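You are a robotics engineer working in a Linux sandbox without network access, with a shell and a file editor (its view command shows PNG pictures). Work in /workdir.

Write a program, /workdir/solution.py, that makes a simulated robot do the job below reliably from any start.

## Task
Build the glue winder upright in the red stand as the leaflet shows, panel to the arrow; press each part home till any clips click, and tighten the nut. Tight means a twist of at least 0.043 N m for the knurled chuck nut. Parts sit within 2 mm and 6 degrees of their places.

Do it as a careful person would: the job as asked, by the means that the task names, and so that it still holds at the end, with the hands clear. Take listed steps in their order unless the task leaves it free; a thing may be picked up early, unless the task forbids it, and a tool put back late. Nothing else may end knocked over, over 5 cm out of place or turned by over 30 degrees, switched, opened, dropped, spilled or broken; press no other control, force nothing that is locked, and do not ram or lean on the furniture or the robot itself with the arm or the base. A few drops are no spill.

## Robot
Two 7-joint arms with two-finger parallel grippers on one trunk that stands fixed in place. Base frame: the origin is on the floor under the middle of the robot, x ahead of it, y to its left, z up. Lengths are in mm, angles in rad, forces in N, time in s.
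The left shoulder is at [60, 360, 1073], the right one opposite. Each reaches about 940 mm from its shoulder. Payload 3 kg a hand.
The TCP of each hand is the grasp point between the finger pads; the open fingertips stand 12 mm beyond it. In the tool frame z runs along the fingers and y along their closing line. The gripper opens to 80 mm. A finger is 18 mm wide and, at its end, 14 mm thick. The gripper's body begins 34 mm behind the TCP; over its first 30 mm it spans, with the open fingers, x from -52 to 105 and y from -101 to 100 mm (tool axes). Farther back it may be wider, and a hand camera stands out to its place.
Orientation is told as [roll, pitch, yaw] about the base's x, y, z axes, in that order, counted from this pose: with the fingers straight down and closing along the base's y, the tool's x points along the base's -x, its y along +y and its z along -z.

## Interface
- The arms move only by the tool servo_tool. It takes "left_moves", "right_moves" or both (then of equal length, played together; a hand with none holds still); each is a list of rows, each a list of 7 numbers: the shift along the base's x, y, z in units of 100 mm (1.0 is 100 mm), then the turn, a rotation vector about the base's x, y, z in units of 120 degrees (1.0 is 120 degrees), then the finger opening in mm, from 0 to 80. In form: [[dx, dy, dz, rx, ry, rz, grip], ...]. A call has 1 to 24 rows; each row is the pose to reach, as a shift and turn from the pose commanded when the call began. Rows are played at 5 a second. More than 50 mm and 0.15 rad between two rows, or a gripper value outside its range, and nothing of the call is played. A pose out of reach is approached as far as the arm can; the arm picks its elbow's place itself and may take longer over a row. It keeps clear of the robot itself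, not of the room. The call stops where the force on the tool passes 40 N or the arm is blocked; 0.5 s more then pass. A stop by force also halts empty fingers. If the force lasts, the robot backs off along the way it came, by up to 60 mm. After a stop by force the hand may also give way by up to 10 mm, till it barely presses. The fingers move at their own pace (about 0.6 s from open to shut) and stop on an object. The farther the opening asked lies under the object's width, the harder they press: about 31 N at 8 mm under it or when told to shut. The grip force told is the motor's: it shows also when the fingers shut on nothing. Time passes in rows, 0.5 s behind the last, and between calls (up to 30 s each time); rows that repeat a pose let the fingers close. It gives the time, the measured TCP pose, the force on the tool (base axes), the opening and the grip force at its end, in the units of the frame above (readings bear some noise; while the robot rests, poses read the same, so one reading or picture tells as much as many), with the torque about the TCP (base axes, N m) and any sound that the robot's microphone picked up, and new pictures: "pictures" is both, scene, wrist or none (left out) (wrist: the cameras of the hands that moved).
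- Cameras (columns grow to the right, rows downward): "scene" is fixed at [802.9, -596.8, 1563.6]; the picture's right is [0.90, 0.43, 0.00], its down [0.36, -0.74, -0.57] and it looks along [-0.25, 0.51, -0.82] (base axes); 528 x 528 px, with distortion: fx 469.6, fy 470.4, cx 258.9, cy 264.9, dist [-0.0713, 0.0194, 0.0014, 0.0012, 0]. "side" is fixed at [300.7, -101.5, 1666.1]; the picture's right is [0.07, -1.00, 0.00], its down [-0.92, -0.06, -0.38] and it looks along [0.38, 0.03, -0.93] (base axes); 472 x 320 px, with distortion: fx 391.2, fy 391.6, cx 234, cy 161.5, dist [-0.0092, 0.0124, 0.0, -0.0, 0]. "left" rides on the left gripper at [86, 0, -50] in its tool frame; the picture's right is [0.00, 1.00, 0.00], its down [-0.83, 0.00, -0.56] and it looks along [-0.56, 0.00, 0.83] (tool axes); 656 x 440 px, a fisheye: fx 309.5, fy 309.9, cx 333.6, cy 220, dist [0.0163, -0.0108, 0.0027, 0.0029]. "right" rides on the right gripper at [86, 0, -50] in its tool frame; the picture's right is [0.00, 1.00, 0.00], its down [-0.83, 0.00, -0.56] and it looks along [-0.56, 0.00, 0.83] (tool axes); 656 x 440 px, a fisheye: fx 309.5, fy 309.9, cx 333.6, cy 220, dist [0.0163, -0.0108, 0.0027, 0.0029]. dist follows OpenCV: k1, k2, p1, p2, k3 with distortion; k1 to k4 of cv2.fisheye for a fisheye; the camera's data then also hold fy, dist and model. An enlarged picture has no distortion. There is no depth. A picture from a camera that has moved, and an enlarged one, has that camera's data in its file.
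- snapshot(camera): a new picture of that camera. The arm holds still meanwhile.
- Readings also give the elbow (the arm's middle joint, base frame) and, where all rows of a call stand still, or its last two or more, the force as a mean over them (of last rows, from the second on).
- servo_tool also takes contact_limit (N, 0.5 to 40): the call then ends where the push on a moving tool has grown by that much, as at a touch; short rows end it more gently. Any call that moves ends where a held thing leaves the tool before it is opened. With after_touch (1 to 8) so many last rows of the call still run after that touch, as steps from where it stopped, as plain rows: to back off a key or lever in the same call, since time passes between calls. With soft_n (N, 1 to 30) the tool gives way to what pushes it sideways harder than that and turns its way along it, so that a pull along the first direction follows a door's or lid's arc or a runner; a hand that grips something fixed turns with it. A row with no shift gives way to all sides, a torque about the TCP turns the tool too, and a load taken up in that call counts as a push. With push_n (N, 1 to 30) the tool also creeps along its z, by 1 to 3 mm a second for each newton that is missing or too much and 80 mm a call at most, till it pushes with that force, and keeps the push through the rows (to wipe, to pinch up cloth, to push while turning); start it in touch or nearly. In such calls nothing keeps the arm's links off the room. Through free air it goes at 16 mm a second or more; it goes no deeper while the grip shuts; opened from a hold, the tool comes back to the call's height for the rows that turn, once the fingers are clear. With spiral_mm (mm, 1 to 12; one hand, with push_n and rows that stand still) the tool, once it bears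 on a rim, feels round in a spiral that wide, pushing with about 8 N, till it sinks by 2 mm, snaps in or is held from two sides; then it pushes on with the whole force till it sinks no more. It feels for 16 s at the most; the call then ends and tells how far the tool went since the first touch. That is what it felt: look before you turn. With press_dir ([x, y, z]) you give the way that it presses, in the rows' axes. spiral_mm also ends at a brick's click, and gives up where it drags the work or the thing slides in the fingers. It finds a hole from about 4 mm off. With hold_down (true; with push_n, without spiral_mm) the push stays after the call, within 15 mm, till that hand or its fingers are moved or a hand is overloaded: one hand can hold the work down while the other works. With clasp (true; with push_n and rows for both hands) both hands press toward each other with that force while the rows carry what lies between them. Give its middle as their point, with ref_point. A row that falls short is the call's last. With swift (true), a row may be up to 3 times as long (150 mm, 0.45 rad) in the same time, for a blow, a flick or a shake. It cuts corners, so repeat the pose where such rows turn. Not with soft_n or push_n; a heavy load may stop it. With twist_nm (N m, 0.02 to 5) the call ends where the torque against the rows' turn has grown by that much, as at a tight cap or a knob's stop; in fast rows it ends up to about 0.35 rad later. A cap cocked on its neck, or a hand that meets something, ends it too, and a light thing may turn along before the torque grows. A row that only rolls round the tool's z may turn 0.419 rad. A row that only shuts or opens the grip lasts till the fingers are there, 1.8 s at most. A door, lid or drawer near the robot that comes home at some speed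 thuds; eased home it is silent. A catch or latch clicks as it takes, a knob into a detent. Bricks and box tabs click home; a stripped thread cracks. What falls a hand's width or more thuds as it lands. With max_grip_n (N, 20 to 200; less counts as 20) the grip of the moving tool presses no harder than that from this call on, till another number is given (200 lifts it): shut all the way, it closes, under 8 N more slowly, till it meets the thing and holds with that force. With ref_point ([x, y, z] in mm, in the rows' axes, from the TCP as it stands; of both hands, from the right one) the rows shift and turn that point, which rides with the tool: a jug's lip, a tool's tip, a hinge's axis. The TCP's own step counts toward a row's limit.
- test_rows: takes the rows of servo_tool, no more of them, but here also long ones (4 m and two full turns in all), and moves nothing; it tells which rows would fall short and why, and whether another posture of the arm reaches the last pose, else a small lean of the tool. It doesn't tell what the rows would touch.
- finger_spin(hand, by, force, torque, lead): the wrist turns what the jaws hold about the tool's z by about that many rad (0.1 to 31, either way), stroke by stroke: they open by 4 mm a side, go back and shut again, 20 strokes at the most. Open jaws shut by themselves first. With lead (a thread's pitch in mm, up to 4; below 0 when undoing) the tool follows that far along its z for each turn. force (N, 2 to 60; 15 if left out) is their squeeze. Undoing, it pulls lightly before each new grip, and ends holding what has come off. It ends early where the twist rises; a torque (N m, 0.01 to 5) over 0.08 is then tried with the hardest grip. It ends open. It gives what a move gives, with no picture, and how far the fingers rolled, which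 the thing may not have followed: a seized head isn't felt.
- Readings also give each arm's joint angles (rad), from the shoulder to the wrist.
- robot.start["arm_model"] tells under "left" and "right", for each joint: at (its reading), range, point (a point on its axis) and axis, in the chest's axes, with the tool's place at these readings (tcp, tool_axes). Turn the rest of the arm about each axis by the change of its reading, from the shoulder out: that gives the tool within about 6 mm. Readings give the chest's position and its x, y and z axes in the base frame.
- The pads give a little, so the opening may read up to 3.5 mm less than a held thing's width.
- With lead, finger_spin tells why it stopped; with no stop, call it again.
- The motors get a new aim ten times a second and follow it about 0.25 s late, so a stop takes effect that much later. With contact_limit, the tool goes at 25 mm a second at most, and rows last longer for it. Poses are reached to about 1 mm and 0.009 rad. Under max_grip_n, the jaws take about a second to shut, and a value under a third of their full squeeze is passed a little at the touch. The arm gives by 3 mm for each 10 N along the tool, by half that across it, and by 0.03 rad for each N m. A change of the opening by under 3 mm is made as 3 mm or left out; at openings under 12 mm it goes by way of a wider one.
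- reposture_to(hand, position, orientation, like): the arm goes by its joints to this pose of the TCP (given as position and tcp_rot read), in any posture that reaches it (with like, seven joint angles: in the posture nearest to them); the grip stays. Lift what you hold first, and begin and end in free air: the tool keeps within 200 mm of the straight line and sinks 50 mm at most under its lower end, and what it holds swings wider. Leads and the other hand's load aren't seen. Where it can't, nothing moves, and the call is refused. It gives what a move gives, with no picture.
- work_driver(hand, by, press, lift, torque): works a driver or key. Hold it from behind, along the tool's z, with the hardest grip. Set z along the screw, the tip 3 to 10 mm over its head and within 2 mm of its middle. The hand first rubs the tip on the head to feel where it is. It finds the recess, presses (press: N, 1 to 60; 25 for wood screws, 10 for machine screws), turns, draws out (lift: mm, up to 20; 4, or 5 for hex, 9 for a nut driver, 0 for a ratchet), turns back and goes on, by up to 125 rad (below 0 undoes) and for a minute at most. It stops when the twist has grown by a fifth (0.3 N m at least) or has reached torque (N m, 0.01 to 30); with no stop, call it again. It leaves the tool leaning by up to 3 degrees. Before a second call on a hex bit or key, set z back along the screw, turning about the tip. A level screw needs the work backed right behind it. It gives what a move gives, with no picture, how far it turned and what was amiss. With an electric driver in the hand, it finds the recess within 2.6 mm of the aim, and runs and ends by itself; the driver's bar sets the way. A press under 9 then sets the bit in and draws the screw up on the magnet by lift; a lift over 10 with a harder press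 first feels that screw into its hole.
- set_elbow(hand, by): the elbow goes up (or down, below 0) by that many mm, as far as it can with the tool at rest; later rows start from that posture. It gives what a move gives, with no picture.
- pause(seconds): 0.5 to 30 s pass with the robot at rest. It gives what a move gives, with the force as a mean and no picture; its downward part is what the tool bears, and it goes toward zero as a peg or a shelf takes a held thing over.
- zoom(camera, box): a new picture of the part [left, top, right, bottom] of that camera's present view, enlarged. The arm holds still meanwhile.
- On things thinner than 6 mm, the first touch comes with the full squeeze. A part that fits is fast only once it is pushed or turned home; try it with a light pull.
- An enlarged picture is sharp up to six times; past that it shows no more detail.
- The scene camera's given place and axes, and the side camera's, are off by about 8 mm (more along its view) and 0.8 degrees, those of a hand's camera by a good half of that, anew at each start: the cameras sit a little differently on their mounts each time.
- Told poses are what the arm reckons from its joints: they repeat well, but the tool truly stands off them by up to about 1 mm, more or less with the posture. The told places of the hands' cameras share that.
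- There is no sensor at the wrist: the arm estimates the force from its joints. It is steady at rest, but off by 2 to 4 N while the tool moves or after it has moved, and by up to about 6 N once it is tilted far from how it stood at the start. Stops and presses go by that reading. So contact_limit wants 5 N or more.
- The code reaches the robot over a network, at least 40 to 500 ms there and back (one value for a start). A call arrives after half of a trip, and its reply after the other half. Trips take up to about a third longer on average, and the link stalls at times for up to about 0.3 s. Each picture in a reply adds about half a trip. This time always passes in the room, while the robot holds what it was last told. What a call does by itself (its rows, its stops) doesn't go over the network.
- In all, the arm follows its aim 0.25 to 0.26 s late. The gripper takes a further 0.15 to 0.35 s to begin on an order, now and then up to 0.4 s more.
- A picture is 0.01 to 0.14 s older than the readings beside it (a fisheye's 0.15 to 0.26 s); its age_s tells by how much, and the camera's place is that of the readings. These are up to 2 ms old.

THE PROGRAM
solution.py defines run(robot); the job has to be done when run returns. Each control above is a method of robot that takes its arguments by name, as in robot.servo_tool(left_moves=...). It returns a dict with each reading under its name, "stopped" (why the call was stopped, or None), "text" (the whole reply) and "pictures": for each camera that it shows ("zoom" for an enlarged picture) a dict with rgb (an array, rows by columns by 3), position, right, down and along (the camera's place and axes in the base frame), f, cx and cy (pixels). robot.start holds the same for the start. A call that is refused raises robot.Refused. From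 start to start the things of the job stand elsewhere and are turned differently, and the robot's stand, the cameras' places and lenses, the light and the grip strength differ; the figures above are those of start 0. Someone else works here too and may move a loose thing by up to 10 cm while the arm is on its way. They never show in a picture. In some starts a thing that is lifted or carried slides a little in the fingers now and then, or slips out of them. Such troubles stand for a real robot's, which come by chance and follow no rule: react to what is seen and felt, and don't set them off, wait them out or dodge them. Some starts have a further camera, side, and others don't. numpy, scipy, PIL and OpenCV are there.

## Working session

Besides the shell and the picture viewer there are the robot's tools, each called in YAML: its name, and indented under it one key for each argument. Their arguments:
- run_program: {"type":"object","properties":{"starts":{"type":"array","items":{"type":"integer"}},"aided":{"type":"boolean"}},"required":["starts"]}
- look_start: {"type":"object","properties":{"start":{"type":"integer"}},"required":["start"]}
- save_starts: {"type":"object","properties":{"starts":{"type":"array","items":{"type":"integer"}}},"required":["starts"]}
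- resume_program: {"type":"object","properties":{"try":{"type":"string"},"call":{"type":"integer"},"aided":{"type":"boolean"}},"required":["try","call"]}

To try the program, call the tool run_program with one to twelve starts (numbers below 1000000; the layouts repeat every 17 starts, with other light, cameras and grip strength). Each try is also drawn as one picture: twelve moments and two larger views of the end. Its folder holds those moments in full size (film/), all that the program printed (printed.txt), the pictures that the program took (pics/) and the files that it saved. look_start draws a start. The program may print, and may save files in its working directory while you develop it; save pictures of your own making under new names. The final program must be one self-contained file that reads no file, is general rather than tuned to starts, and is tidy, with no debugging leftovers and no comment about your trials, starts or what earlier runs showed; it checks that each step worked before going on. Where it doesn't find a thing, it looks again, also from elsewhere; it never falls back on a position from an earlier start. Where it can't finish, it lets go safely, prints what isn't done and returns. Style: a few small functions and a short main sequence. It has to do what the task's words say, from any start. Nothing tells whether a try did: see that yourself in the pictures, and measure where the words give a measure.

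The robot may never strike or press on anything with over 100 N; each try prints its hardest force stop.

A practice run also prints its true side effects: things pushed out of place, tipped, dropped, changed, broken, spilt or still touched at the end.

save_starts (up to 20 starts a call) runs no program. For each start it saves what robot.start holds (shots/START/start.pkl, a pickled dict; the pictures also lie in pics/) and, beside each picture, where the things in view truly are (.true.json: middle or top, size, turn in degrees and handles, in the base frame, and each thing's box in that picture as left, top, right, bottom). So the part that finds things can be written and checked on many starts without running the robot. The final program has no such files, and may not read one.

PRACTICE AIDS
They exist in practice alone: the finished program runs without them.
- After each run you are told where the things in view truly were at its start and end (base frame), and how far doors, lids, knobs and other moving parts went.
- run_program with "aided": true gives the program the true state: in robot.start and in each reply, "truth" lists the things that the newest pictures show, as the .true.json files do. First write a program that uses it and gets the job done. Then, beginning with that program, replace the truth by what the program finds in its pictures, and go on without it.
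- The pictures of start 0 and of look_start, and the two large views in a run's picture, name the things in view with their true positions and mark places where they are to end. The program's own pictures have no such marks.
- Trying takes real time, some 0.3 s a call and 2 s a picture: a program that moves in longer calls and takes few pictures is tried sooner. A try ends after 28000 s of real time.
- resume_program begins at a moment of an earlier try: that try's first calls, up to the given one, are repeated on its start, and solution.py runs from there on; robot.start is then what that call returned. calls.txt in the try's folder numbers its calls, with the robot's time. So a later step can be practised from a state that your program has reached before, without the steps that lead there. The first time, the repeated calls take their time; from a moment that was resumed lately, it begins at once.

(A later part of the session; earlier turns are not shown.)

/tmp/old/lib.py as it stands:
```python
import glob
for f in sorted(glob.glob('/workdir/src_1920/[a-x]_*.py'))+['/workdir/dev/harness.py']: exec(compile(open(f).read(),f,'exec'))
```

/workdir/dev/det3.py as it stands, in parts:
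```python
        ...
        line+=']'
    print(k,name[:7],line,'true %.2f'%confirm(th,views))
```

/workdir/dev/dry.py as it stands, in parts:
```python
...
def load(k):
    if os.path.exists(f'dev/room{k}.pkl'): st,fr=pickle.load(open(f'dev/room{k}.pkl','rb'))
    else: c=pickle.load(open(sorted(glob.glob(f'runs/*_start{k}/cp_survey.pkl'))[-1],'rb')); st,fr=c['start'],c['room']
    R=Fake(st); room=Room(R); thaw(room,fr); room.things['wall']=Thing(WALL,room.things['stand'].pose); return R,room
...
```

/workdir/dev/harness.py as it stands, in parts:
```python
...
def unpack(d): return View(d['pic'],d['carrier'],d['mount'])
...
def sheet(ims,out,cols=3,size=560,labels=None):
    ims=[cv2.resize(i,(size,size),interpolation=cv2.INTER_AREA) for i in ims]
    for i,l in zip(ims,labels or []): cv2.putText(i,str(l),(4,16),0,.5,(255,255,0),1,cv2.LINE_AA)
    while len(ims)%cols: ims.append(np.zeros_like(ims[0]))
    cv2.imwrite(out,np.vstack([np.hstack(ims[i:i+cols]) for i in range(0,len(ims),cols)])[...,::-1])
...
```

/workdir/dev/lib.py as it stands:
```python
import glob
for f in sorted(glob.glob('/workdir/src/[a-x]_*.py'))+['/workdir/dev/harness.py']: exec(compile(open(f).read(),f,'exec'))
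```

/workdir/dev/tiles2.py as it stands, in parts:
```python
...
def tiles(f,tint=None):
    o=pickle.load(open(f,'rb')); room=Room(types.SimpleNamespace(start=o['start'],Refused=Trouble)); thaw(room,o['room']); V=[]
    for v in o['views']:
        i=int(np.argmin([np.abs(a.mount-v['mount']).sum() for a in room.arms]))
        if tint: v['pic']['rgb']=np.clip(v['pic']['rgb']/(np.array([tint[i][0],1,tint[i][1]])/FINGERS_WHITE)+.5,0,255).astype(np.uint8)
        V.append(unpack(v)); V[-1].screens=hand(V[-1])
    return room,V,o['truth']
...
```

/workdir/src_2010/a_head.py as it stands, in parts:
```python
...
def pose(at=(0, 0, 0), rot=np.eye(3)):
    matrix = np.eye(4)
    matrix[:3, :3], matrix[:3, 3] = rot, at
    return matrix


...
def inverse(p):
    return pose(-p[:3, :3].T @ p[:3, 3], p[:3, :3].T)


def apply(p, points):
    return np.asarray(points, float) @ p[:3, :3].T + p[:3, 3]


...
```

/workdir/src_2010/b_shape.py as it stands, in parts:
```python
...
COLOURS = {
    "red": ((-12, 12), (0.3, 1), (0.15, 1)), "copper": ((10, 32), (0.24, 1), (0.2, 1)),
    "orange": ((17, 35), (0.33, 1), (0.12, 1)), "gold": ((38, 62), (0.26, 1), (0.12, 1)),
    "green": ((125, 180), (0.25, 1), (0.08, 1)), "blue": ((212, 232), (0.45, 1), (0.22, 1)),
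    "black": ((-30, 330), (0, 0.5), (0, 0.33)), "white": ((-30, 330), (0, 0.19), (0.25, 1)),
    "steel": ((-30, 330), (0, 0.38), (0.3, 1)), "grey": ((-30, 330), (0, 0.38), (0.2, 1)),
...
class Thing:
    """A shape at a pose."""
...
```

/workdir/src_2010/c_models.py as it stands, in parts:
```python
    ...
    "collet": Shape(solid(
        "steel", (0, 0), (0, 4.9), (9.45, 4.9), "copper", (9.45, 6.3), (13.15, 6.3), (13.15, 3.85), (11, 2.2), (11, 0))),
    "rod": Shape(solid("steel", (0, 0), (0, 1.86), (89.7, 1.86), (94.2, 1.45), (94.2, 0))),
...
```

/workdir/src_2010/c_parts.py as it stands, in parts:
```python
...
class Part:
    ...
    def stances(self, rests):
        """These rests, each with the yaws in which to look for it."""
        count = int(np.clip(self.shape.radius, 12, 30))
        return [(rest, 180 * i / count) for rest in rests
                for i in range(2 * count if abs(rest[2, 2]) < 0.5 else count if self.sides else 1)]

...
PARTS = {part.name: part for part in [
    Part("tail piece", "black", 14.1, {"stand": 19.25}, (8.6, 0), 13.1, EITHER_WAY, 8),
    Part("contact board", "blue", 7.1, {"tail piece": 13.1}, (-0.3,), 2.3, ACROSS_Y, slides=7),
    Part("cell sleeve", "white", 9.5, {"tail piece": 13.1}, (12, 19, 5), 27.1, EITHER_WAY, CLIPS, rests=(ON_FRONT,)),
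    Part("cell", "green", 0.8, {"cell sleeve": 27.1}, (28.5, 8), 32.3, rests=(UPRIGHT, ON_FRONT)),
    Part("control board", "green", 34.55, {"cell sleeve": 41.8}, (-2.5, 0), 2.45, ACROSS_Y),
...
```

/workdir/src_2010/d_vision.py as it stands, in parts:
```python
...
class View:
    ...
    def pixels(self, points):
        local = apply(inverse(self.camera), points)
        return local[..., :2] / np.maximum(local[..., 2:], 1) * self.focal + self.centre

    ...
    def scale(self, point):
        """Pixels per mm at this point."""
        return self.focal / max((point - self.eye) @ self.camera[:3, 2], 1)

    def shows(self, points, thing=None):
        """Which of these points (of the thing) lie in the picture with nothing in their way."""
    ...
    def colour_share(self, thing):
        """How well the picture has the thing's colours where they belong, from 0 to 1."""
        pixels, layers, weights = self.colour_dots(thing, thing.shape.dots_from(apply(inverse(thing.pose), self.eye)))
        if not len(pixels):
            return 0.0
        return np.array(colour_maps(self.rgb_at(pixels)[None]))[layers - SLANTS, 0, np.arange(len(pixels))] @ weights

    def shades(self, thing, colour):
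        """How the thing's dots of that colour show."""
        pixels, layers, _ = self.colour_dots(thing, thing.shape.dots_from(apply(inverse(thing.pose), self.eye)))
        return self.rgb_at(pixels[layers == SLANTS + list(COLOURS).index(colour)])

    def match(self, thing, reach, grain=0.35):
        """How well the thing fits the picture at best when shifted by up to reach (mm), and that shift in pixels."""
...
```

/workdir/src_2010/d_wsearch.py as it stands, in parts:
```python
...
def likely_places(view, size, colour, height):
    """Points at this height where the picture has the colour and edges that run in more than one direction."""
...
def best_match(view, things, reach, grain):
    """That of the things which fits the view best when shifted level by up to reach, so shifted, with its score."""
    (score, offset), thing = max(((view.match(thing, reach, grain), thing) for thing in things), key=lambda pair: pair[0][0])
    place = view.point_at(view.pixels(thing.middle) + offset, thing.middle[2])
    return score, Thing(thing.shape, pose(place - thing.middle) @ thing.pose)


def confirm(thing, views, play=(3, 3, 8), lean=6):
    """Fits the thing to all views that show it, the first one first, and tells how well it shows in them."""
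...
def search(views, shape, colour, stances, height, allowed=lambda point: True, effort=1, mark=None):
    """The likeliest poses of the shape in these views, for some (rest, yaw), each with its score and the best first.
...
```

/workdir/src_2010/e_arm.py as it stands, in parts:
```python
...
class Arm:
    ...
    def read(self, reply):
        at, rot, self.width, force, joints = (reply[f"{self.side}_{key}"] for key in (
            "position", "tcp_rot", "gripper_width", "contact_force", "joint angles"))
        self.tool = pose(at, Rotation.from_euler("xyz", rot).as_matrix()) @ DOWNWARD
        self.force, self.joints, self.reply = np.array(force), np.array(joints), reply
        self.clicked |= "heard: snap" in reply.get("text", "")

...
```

```bash
cd /workdir; cat src/d_vision.py; cat src/b_shape.py | sed -n 60,153p
```

```text
# ---------------------------------------------------------------- seeing

SLANTS = 8


def colour_maps(rgb):
    """For each colour, how well each pixel agrees with it, from 0 to 1."""
    hue, saturation, brightness = cv2.split(cv2.cvtColor(np.clip(rgb / 255, 0, 1), cv2.COLOR_RGB2HSV))
    channels = ((hue + 30) % 360 - 30, 8), (saturation, 0.12), (brightness, 0.08)
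    return [np.prod([np.clip(1 + np.minimum(values - low, high - values) / soft, 0, 1)
                     for (values, soft), (low, high) in zip(channels, ranges)], axis=0) for ranges in COLOURS.values()]


def edge_maps(image):
    """For each slant, how clearly an edge of that slant passes by each pixel, from 0 to 1."""
    right, down = cv2.Sobel(image, -1, 1, 0) / 8, cv2.Sobel(image, -1, 0, 1) / 8
    slants = np.arange(SLANTS, dtype=np.float32) * np.pi / SLANTS
    slopes = np.array([np.linalg.norm(right * np.cos(a) + down * np.sin(a), axis=2) for a in slants])
    edges = np.maximum(slopes - 1.5 * np.roll(slopes, SLANTS // 2, axis=0) - 0.004, 0) / (slopes + 0.03)
    return [cv2.GaussianBlur(each, (0, 0), 0.8) for each in edges]


class View:
    """An enlarged picture, the camera's pose on what carries it, and the things that may stand in its way."""

    def __init__(self, picture, carrier, mount, screens=()):
        self.focal, self.centre = picture["f"], np.array([picture["cx"], picture["cy"]])
        self.carrier, self.mount, self.screens = carrier, Thing(None, mount), list(screens)
        self.image = cv2.GaussianBlur(np.log(picture["rgb"].astype(np.float32) + 25), (0, 0), 1.0)
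        self.maps = {}

    @property
    def camera(self):
        return self.carrier @ self.mount.pose

    @property
    def eye(self):
        return self.camera[:3, 3]

    def pixels(self, points):
        local = apply(inverse(self.camera), points)
        return local[..., :2] / np.maximum(local[..., 2:], 1) * self.focal + self.centre

    def point_at(self, pixel, height):
        ray = self.camera[:3, :3] @ np.r_[(pixel - self.centre) / self.focal, 1]
        return self.eye + ray * (height - self.eye[2]) / min(ray[2], -0.05)

    def scale(self, point):
        """Pixels per mm at this point."""
        return self.focal / max((point - self.eye) @ self.camera[:3, 2], 1)

    def shows(self, points, thing=None):
        """Which of these points (of the thing) lie in the picture with nothing in their way."""
        pixels = self.pixels(points)
        shown = np.all((pixels > 4) & (pixels < np.array(self.image.shape[1::-1]) - 5), axis=1)
        for screen in self.screens:
            if thing is None or screen.shape is not thing.shape:
                shown[shown] = ~screen.hides(self.eye, points[shown])
        return shown

    def edges(self, thing):
        """The numbers of the thing's edge points that show, and how much each counts."""
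        chosen, weights = thing.shape.edges_from(apply(inverse(thing.pose), self.eye))
        shown = self.shows(apply(thing.pose, thing.shape.points[chosen]), thing)
        return chosen[shown], weights[shown]

    def trace(self, thing, chosen):
        """These edge points in the room and in the picture, and the way across each edge in the picture."""
        points = apply(thing.pose, thing.shape.points[chosen])
        pixels = self.pixels(points)
        along = self.pixels(points + 0.01 * thing.shape.tangents[chosen] @ thing.pose[:3, :3].T) - pixels
        return points, pixels, unit(along[:, ::-1] * (1, -1))

    def nearest_edges(self, pixels, across, width):
        """How many pixels across from each place the picture has its best edge, and how sure that is (0 to 1)."""
        steps = np.arange(-int(3 * width) - 3, int(3 * width) + 4)
        lines = pixels[:, None] + steps[None, :, None] * across[:, None]
        beside = across[:, None, ::-1] * (2, -2)
        profile = sum(cv2.remap(self.image, (lines + k * beside).astype(np.float32), None, cv2.INTER_LINEAR,
                                borderMode=cv2.BORDER_REPLICATE) for k in (-1, 0, 1)) / 3
        slope = np.linalg.norm(profile[:, 2:] - profile[:, :-2], axis=2)
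        before, here, after = slope[:, :-2], slope[:, 1:-1], slope[:, 2:]
        offsets = steps[2:-2] + np.clip((before - after) / np.minimum(2 * (before - 2 * here + after), -1e-9), -0.5, 0.5)
        peaks = (here >= before) & (here > after) & (here > 0.02)
        sure = peaks * here / (here + 0.08) * np.exp(-(offsets / width) ** 2 / 2)
        return offsets[np.arange(len(pixels)), sure.argmax(axis=1)], sure.max(axis=1)

    def evidence(self, grain):
        """The edge and colour maps of the picture, shrunk by about this many pixels to one, and the exact factor."""
        shrink = min(1.0, 1.5 ** -np.round(np.log(grain) / np.log(1.5)))
        if shrink not in self.maps:
            small = cv2.resize(self.image, None, fx=shrink, fy=shrink, interpolation=cv2.INTER_AREA)
            self.maps[shrink] = (np.array(edge_maps(small) + colour_maps(np.exp(small) - 25)) * 255).astype(np.uint8)
        return self.maps[shrink], shrink

    def colour_dots(self, thing, chosen):
        """The pixels, maps and weights of those of these dots that show; each colour counts about the same."""
        points = apply(thing.pose, thing.shape.dots[chosen])
        shown = self.shows(points, thing)
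        colours = thing.shape.dot_colours[chosen][shown]
        weights = 1 / (np.bincount(colours, minlength=1)[colours] + 3)
        return self.pixels(points[shown]), SLANTS + colours, weights / max(weights.sum(), 1e-9)

    def rgb_at(self, pixels):
        return np.exp(self.image[tuple(np.round(pixels[:, ::-1]).astype(int).T)]) - 25

    def colour_share(self, thing):
        """How well the picture has the thing's colours where they belong, from 0 to 1."""
        pixels, layers, weights = self.colour_dots(thing, thing.shape.dots_from(apply(inverse(thing.pose), self.eye)))
        if not len(pixels):
            return 0.0
        return np.array(colour_maps(self.rgb_at(pixels)[None]))[layers - SLANTS, 0, np.arange(len(pixels))] @ weights

    def shades(self, thing, colour):
        """How the thing's dots of that colour show."""
        pixels, layers, _ = self.colour_dots(thing, thing.shape.dots_from(apply(inverse(thing.pose), self.eye)))
        return self.rgb_at(pixels[layers == SLANTS + list(COLOURS).index(colour)])

    def match(self, thing, reach, grain=0.35):
        """How well the thing fits the picture at best when shifted by up to reach (mm), and that shift in pixels."""
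        chosen, counts, dots = thing.shape.sketch_from(apply(inverse(thing.pose), self.eye))
        points, pixels, across = self.trace(thing, chosen)
        shown = self.shows(points, thing)
        if shown.sum() < 6:
            return 0.0, np.zeros(2)
        slants = np.round(np.arctan2(across[:, 1], across[:, 0]) / np.pi * SLANTS).astype(int) % SLANTS
        dot_pixels, dot_layers, dot_weights = self.colour_dots(thing, dots)
        scale = self.scale(thing.middle)
        maps, shrink = self.evidence(grain * scale)
        span = int(reach * scale * shrink) + 1
        cells = np.round((np.r_[pixels[shown], dot_pixels] + 0.5) * shrink - 0.5).astype(int)[:, ::-1]
        low, high = cells.min(axis=0) - span, cells.max(axis=0) + span + 1
        piece = np.pad(maps[:, max(low[0], 0):high[0], max(low[1], 0):high[1]],
                       [(0, 0), *np.maximum(np.c_[-low, high - maps.shape[1:]], 0)])
        windows = np.lib.stride_tricks.sliding_window_view(piece, (2 * span + 1, 2 * span + 1), axis=(1, 2))
        windows = windows[(np.r_[slants[shown], dot_layers], *(cells - low - span).T)]
        edges = np.einsum("n,nij->ij", (counts[shown] / counts[shown].sum()).astype(np.float32), windows[:shown.sum()])
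        colours = np.einsum("n,nij->ij", dot_weights.astype(np.float32), windows[shown.sum():])
        scores = edges / 255 * (0.3 + 0.7 * colours / 255) * np.sqrt(counts[shown].sum() / counts.sum())
        best = np.unravel_index(scores.argmax(), scores.shape)
        return scores[best], (np.array(best[::-1]) - span) / shrink


def slack(frame, shifts, degrees):
    """How far a pose may be off, along and about the axes of a frame."""
    return frame, np.r_[np.broadcast_to(shifts, 3), np.radians(np.broadcast_to(degrees, 3))]


def levers(frame, points, ways):
    """How far points move along these ways for each shift and turn of the frame."""
    return np.c_[ways @ frame[:3, :3], np.cross(points - frame[:3, 3], ways) @ frame[:3, :3]]


def fit(sights, loose, reaches=(), widths=(0.5, 0.4, 0.3, 0.2, 0.15, 0.1, 0.1)):
    """Moves the loose things and camera mounts till the edges of each (view, thing) lie on those of the picture.

    First each thing is matched as a whole within the reaches, then edge by edge within the widths.
    Gives for each sight the share of its edges that was found, or nan where it hardly shows."""
    columns = {item: slice(6 * i, 6 * i + 6) for i, item in enumerate(loose)}
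    stiffness = np.concatenate([spread for _, spread in loose.values()]) ** -2.0
    moved = np.zeros(len(stiffness))
    for round_, width in enumerate((*reaches, *widths), -len(reaches)):
        if round_ in (-len(reaches), 0, 4):
            edges = [view.edges(thing) for view, thing in sights]
        normal, pull, shares = np.diag(stiffness), -stiffness * moved, np.full(len(sights), np.nan)
        for i, ((view, thing), (chosen, weights)) in enumerate(zip(sights, edges)):
            if len(chosen) < 6:
                continue
            points, pixels, across = view.trace(thing, chosen)
            scale = view.scale(points.mean(axis=0))
            if round_ < 0:
                score, offset = view.match(thing, width, max(min(width / 8, 0.35), width / 25))
                reach, offsets, sure = 1.5 * scale, across @ offset, np.full(len(chosen), score ** 2)
            else:
                reach = max(width * scale, 0.7)
                offsets, sure = view.nearest_edges(pixels, across, reach)
            ways = np.c_[across, -np.sum(across * (pixels - view.centre), axis=1) / view.focal] @ view.camera[:3, :3].T
            slopes = np.zeros((len(chosen), len(moved)))
            if thing in loose:
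                slopes[:, columns[thing]] = levers(loose[thing][0], points, ways)
            if view.mount in loose:
                slopes[:, columns[view.mount]] = -levers(view.carrier @ loose[view.mount][0], points, ways)
            weighted = slopes.T * sure * weights * (scale / (2 * reach)) ** 2
            normal, pull = normal + weighted @ slopes, pull + weighted @ offsets / scale
            shares[i] = sure @ weights / weights.sum()
        step = np.linalg.solve(normal, pull)
        moved += step
        for item, (frame, _) in loose.items():
            item.pose = frame @ nudge(step[columns[item]]) @ inverse(frame) @ item.pose
    return shares


def lock_on(sights, loose, reach):
    """A fit from that far off. It is made twice, as it may first catch on the edges next to the right ones."""
    fit(sights, loose, (reach, 2.5), (0.5, 0.4, 0.3))
    return fit(sights, loose, (1.2,), (0.25, 0.2, 0.15, 0.1, 0.1))


def showing(thing, views, shares):
    """How well the thing shows by its edges and its colours in those of the views that have it, from 0 to 1."""
    scores = [share * view.colour_share(thing) for share, view in zip(shares, views) if np.isfinite(share)]
    return np.sum(scores) / max(len(scores), 1)


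def best_of(views, thing, changes, play, degrees, reach, enough=1.0, in_each=0.0):
    """Locks the thing on to the views, and unless it shows well enough, also after each change of its pose.

    A change is kept only if clearly more edges then bear the thing out, and that share of them in each view."""
    needed, at = -np.inf, thing.pose
    for changed, change in enumerate((np.eye(4), *changes)):
        trial = Thing(thing.shape, at @ about(thing.shape.dots.mean(axis=0) * Z, change))
        shares = lock_on([(view, trial) for view in views], {trial: slack(pose(trial.middle), play, degrees)}, reach)
        score, length = showing(trial, views, shares), sum(view.edges(trial)[1].sum() for view in views)
        if (score - 0.15) * length > needed and (not changed or np.nan_to_num(shares).min() >= in_each):
            needed, thing.pose = (1.1 * score - 0.14) * length, trial.pose
            if score > enough:
                return


def blueness(views, thing):
    """Votes of the thing's blue dots: three for each that shows clearly bluer than the grey ones, else one against."""
    tints = [[np.log(view.shades(thing, colour) + 25) @ (-1, 0, 1) for colour in ("blue", "grey")] for view in views]
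    return sum(np.where(blue > np.median(grey) + 0.4, 3, -1).sum() for blue, grey in tints if len(grey))


def right_way_round(views, thing, play, degrees):
    """Locks the thing on to the views, turned over if they show it so. The housing's front is known by its buttons."""
    best_of(views, thing, FLIPS, play, degrees, 6)
    other_way = Thing(thing.shape, thing.pose @ turn(Z, 180))
    if thing.shape is SHAPES["housing"] and blueness(views, other_way) > blueness(views, thing) + 2:
        thing.pose = other_way.pose


def swing_on(views, thing, pivot):
    """Leans the thing about the pivot till it fits the first view, then along that one's sight till it fits the second."""
    sight_line = views[0].eye - pivot
    for view in views:
        axis = unit(sight_line * (1, 1, 0) if view is views[0] else np.cross(sight_line, thing.pose[:3, 2]))
        trials = [Thing(thing.shape, about(pivot, turn(axis, degrees)) @ thing.pose)
                  for degrees in sorted(np.arange(-15, 15.1, 0.5), key=abs)]
        thing.pose = max(trials, key=lambda trial: view.match(trial, 1.2, 0.25)[0]).pose
    fit([(view, thing) for view in views], {thing: slack(pose(pivot), (1, 1, 0.05), 0.3)}, (1.2,), (0.2, 0.15))
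                edges += [(p, q, m, n, border) for p, q, m, n in zip(rings[i], ahead[i], normals[below], normals[above])]
        self.triangles, self.colours = np.concatenate(triangles), np.array(self.colours)
        self.low, self.high = self.triangles.min(axis=(0, 1)), self.triangles.max(axis=(0, 1))
        self.middle, self.radius = (self.low + self.high) / 2, np.linalg.norm(self.high - self.low) / 2
        self._sprinkle(dots)
        self._sample([e for e in edges if np.linalg.norm(e[1] - e[0]) > 1e-3], spacing)
        self.sketches = {}

    def _sprinkle(self, count):
        first, second, third = self.triangles.transpose(1, 0, 2)
        normals = np.cross(second - first, third - first)
        areas = np.cumsum(np.linalg.norm(normals, axis=1))
        face = np.searchsorted(areas, (np.arange(count) + 0.5) / count * areas[-1])
        shares = np.random.default_rng(0).dirichlet([1, 1, 1], count)
        self.dots, self.normals = np.einsum("nk,nkj->nj", shares, self.triangles[face]), unit(normals[face])
        self.dot_colours = np.array([list(COLOURS).index(colour) for colour in self.colours[face]])

    def _sample(self, edges, spacing):
        start, end, first, second, border = map(np.array, zip(*edges))
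        length = np.linalg.norm(end - start, axis=1)
        count = np.ceil(length / spacing).astype(int)
        edge = np.repeat(np.arange(len(count)), count)
        share = (np.arange(len(edge)) - np.repeat(np.cumsum(count) - count, count) + 0.5) / count[edge]
        self.points = start[edge] + share[:, None] * (end - start)[edge]
        self.tangents, self.lengths = unit(end - start)[edge], (length / count)[edge]
        self.sides = np.stack([first[edge], second[edge]])
        sharp = (np.sum(first * second, axis=1) < 0.8)[edge]
        self.marked = border[edge] | sharp
        self.skin = np.r_[self.dots, self.points[np.diff(np.cumsum(self.lengths * sharp) // 3, prepend=0) > 0]]

    def first_hits(self, eye, rays):
        """How far along each ray from the eye the shape is met, in ray lengths, and on which triangle."""
        corners = self.triangles - eye
        walls = np.cross(corners[:, [2, 0, 1]], corners[:, [1, 2, 0]])
        volume = np.sum(walls[:, 0] * corners[:, 0], axis=1)
        facing = np.flatnonzero(volume > 1e-6)
        if not len(facing):
            return np.full(len(rays), np.inf), np.zeros(len(rays), int)
        shares = [rays @ (walls[facing, k] / volume[facing, None]).T for k in range(3)]
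        nearness = np.where((shares[0] >= 0) & (shares[1] >= 0) & (shares[2] >= 0), sum(shares), 0)
        return 1 / np.maximum(nearness.max(axis=1), 1e-9), facing[nearness.argmax(axis=1)]

    def edges_from(self, eye):
        """The numbers of the edge points that show from the eye, and how much each counts."""
        facing = np.sum(self.sides * (eye - self.points), axis=2) > 0
        rim = facing[0] != facing[1]
        chosen = np.flatnonzero(rim | (self.marked & facing[0]))
        chosen = chosen[~self.hides(eye, self.points[chosen])]
        return chosen, self.lengths[chosen] * np.where(rim[chosen], 1, 0.5)

    def dots_from(self, eye):
        chosen = np.flatnonzero(np.sum(unit(eye - self.dots) * self.normals, axis=1) > 0.2)
        return chosen[~self.hides(eye, self.dots[chosen])]

    def sketch_from(self, eye):
        """Fewer edge points with their weights, and dots, as they show from about there; kept for the next time."""
        away = np.linalg.norm(eye - self.middle)
        key = (*np.round(7 * (eye - self.middle) / away), np.round(np.log(away)))
        if key not in self.sketches:
            chosen, weights = self.edges_from(eye)
            shares = np.searchsorted(np.cumsum(weights), (np.arange(160) + 0.5) / 160 * weights.sum())
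            kept, counts = np.unique(chosen[shares], return_counts=True)
            self.sketches[key] = kept, counts, self.dots_from(eye)
        return self.sketches[key]

    def hides(self, eye, points):
        rays = points - eye
        return (1 - self.first_hits(eye, rays)[0]) * np.linalg.norm(rays, axis=1) > 0.25


@dataclass(eq=False)
class Thing:
    """A shape at a pose."""
    shape: Shape
    pose: np.ndarray

    @property
    def middle(self):
        return apply(self.pose, self.shape.middle)

    @property
    def dots(self):
        """Points on its faces and its sharp edges."""
        return apply(self.pose, self.shape.skin)

    def hides(self, eye, points):
        back = inverse(self.pose)
        eye, points = apply(back, eye), apply(back, points)
        rays = unit(points - eye)
        near = np.linalg.norm(np.cross(rays, self.shape.middle - eye), axis=1) < self.shape.radius
        hidden = np.zeros(len(points), bool)
        if near.any():
            hidden[near] = self.shape.hides(eye, points[near])
        return hidden
```

```bash
cd /workdir; cat dev/resurvey.py; cat > /tmp/t1.py <<'E'
exec(open('/workdir/dev/lib.py').read())
import sys
d=pickle.load(open('/workdir/runs/043_start71/tiles.pkl','rb'))
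views=[unpack(v) for v in d['views']]
c=np.array([360,-42,746.])
ims=[]
part=PARTS['collet']
for i,v in enumerate(views):
    px=v.pixels(c)
    if v.shows(c[None])[0]:
        th=Thing(part.shape,pose((360.2,-42,739.4)))
        x,y=px.astype(int); s=v.scale(c)
        pl=likely_places(v,3,'copper',743)
        dd=np.linalg.norm(pl[:,:2]-c[:2],axis=1)
        print(i,px,v.rgb.shape,'scale %.2f'%s,'places',len(pl),dd.round(0)[:12],'match',v.match(th,6,.6)[0])
        crop=v.rgb[max(y-40,0):y+40,max(x-40,0):x+40]; ims.append(crop.copy())
        sc,t=best_match(v,[th],6,.6); print('  confirm',confirm(t,[v]),v.colour_share(t),t.middle)
        for col in('copper','steel'):
            sh=v.shades(t,col); print('  ',col,np.median(sh,axis=0),cv2.cvtColor(np.float32(np.median(sh,axis=0)/255)[None,None],cv2.COLOR_RGB2HSV))
        ims.append(v.rgb)
sheet(ims,'/tmp/a.jpg',cols=2,size=520)
print(COLOURS, d['room']['tints'])
for s,t in search(views,part.shape,'copper',part.stances(part.rests),743,effort=3)[:5]: print(s,t.middle)
E
timeout 200 python3 /tmp/t1.py
```

```text
import os; os.environ['OPENBLAS_NUM_THREADS']='1'
exec(open('/workdir/dev/lib.py').read()); cv2.setNumThreads(1)
import types, glob, json
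def pics(run):
    c=pickle.load(open(f'runs/{run}/cp_survey.pkl','rb')); room=Room(types.SimpleNamespace(start=c['start'])); nominal={a.side:a.mount for a in room.arms}; thaw(room,c['room'])
    out=[]
    for f in sorted(glob.glob(f'runs/{run}/pics/*zoom.png')):
        j=json.load(open(f[:-3]+'json'))
        if 'position' not in j: continue
        out.append((f,j))
    return room,nominal,out
if __name__=='__main__':
    room,nom,out=pics(sys.argv[1])
    for f,j in out[:34]: print(f[-12:],np.round(j['position']),round(j['f']),{k:v for k,v in j.items() if k in('camera','box')})
0 [247.11 542.52] (656, 656, 3) scale 1.90 places 30 [ 61.  52.  38.  74.  10. 186. 176. 229. 222. 239. 181. 207.] match 0.2272406816482544
  confirm 0.30877775042780214 0.5821808473380846 [360.03 -42.46 745.63]
   copper [78.56 58.67 45.7 ] [[[23.69  0.42  0.31]]]
   steel [39.37 44.47 55.05] [[[220.48   0.28   0.22]]]
6 [444.34 234.63] (656, 656, 3) scale 2.51 places 25 [  2.  49.  37. 254.  52. 255.  33.  48. 216. 242. 239. 268.] match 0.18821781873703003
  confirm 0.18285933318983078 0.3611363427645098 [359.92 -41.55 744.09]
   copper [67.34 48.41 37.04] [[[22.52  0.45  0.26]]]
   steel [26.46 31.92 39.77] [[[215.41   0.33   0.16]]]
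{'red': ((-12, 12), (0.3, 1), (0.15, 1)), 'copper': ((10, 32), (0.24, 1), (0.2, 1)), 'orange': ((17, 35), (0.33, 1), (0.12, 1)), 'gold': ((38, 62), (0.26, 1), (0.12, 1)), 'green': ((125, 180), (0.25, 1), (0.08, 1)), 'blue': ((212, 232), (0.45, 1), (0.22, 1)), 'black': ((-30, 330), (0, 0.5), (0, 0.33)), 'white': ((-30, 330), (0, 0.19), (0.25, 1)), 'steel': ((-30, 330), (0, 0.38), (0.3, 1)), 'grey': ((-30, 330), (0, 0.38), (0.2, 1)), 'any': ((-30, 330), (0, 1), (0, 1))} [array([1.03, 1.  , 1.01]), array([1.02, 1.  , 1.04])]
0.3098257528824754 [359.72 -42.17 745.9 ]
0.2369680868735638 [359.49 -41.46 747.  ]
0.23271287172101354 [996.09 -85.41 750.07]
0.22292048238746626 [578.83 -15.05 755.37]
0.20288411139480297 [1029.13 -128.32  749.83]
```

View /tmp/a.jpg

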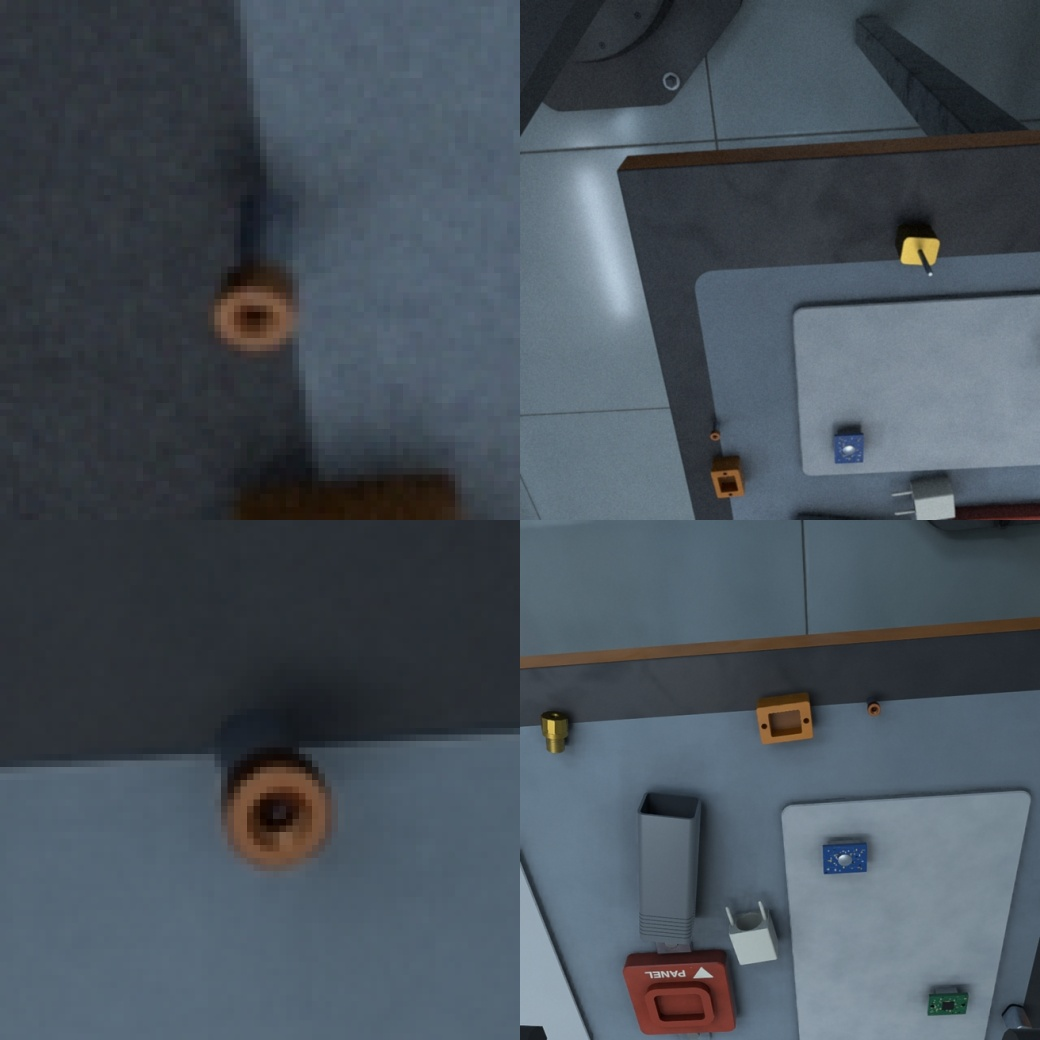

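```bash
cd /workdir; for s in 100 82 77 69; do echo "== $s"; grep -E "Trouble:|Refused|refold|WRONG|missing|   # .*(out of reach|stopped)" runs/043_start$s/log.txt | grep -v "changed by as much" | cut -c1-190 | head -14; grep checkpoint runs/043_start$s/log.txt | tail -1; done; sed -n 1,18p runs/043_start92/log.txt | cut -c1-170 | grep -v home_in; sed -n 1,22p src/b_shape.py; ls runs/*/tiles.pkl | wc -l
```

```text
== 100
missing []
  refold left [ 1.79 -0.91 -0.95  2.43 -0.71  1.4   0.29] [ 0.5   0.2   0.19  1.74 -0.04  1.2  -0.09]
checkpoint withdraw call 758 t 1760.0 cpu 334 MB 518
== 82
missing []
<run_path>.Trouble: the fingers didn't get the motor
<run_path>.Trouble: the fingers didn't get the motor
<run_path>.Trouble: the fingers didn't get the motor
  refold left [ 2.32 -1.17 -1.05  2.4  -1.61  1.44 -1.75] [ 2.11  0.58 -1.37  1.76 -0.13  1.09 -1.73]
<run_path>.Trouble: the rod doesn't stay upright
checkpoint withdraw call 856 t 1692.4 cpu 232 MB 665
== 77
missing []
  refold left [ 1.62 -0.89 -1.03  2.48 -0.7   0.89 -0.08] [ 0.37  0.2   0.15  1.74 -0.01  1.21 -0.58]
checkpoint withdraw call 721 t 1331.0 cpu 197 MB 444
== 69
missing []
<run_path>.Trouble: something is in the way of the right hand
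checkpoint withdraw call 679 t 1373.8 cpu 162 MB 485
missing []
TRUTH 
checkpoint survey call 62 t None cpu 56 MB 478
cell sleeve right 90/60L-8S0 stopover [480.78  77.29 739.22   0.     0.     0.  ] []
  shown 0.43
 measure cell sleeve True moved [-0.44 -0.16  1.32] 0.6 [634.   -38.06 749.15  83.94  16.03  20.22] low 0.25 vs truth [-0.76 -0.18 -0.99] yaw 24.0 tilt 85.0
cell sleeve right 90/60L-8S0 stopover [480.78  77.29 739.22   0.     0.     0.  ] []
  width 25.2 of 25.0 27.8
# ---------------------------------------------------------------- shapes

# The ranges of hue (degrees), saturation and brightness in which each colour may show.
COLOURS = {
    "red": ((-12, 12), (0.3, 1), (0.15, 1)), "copper": ((10, 32), (0.24, 1), (0.2, 1)),
    "orange": ((17, 35), (0.33, 1), (0.12, 1)), "gold": ((38, 62), (0.26, 1), (0.12, 1)),
    "green": ((125, 180), (0.25, 1), (0.08, 1)), "blue": ((212, 232), (0.45, 1), (0.22, 1)),
    "black": ((-30, 330), (0, 0.5), (0, 0.33)), "white": ((-30, 330), (0, 0.19), (0.25, 1)),
    "steel": ((-30, 330), (0, 0.38), (0.3, 1)), "grey": ((-30, 330), (0, 0.38), (0.2, 1)),
    "any": ((-30, 330), (0, 1), (0, 1)),
}


def outline(z, a, b=None, r=None):
    """28 points round a rounded rectangle a x b at height z, or round a circle of diameter a."""
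    b, r = (a, a / 2) if b is None else (b, r)
    arc = np.radians(np.arange(4)[:, None] * 90 + np.linspace(0, 90, 7)).ravel()
    corner = np.repeat([[1, 1], [-1, 1], [-1, -1], [1, -1]], 7, axis=0) * (a / 2 - r, b / 2 - r)
    return np.c_[corner + r * np.c_[np.cos(arc), np.sin(arc)], np.full(28, float(z))]


def solid(*profile, at=np.eye(4)):
34
```

```bash
cd /workdir; cat > /tmp/t2.py <<'E'
import os; os.environ['OPENBLAS_NUM_THREADS']='1'
import glob,sys
variant=sys.argv[1]
for f in sorted(glob.glob('/workdir/src/[a-x]_*.py'))+['/workdir/dev/harness.py']:
    s=open(f).read()
    if variant=='new':
        s=s.replace('"steel", (0, 0), (0, 4.9)','"dull", (0, 0), (0, 4.9)').replace('"any": (','"dull": (ANY_HUE, (0, 0.4), (0, 1)), "any": (').replace('ANY_HUE, (0, 0.4), (0, 1))','(-30, 330), (0, 0.4), (0, 1))')
    exec(compile(s,f,'exec'))
cv2.setNumThreads(1)
part=PARTS['collet']
for f in sorted(glob.glob('/workdir/runs/04[1-3]*/tiles.pkl')):
    d=pickle.load(open(f,'rb')); views=[unpack(v) for v in d['views']]
    if 'collet' not in d['truth']: continue
    c=np.array(d['truth']['collet']['centre']); S=d['room']['things']['stand']
    ok=lambda p:(lambda x,y,_:-315<x<400 and -240<y<220)(*apply(inverse(S),p))
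    r=search(views,part.shape,'copper',part.stances(part.rests),d['room']['table']+4,ok,effort=1)
    print(variant,f[14:26],'true %.2f'%max([s for s,t in r if np.linalg.norm(t.middle-c)<6],default=0),'false',[round(float(s),2) for s,t in r if np.linalg.norm(t.middle-c)>=6][:2],flush=True)
E
(timeout 100 python3 /tmp/t2.py old > /tmp/old.txt 2>&1 & timeout 100 python3 /tmp/t2.py new > /tmp/new.txt 2>&1; wait); paste /tmp/old.txt /tmp/new.txt
```

```text
old 042_start65/ true 0.47 false [0.14, 0.13]	new 042_start65/ true 0.48 false [0.15, 0.15]
old 042_start68/ true 0.45 false []	new 042_start68/ true 0.45 false []
old 042_start70/ true 0.48 false [0.14, 0.14]	new 042_start70/ true 0.48 false [0.15, 0.14]
old 042_start72/ true 0.45 false []	new 042_start72/ true 0.45 false []
old 042_start75/ true 0.49 false []	new 042_start75/ true 0.49 false []
old 042_start83/ true 0.59 false []	new 042_start83/ true 0.59 false []
old 043_start100 true 0.57 false [0.16]	new 043_start100 true 0.57 false [0.17]
old 043_start69/ true 0.45 false [0.23, 0.14]	new 043_start69/ true 0.45 false [0.24, 0.24]
old 043_start71/ true 0.23 false [0.14, 0.13]	new 043_start71/ true 0.53 false [0.17, 0.15]
old 043_start77/ true 0.61 false [0.19, 0.14]	new 043_start77/ true 0.61 false [0.19, 0.13]
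old 043_start82/ true 0.48 false [0.24]	new 043_start82/ true 0.48 false [0.27]
old 043_start92/ true 0.54 false []	new 043_start92/ true 0.54 false []
```

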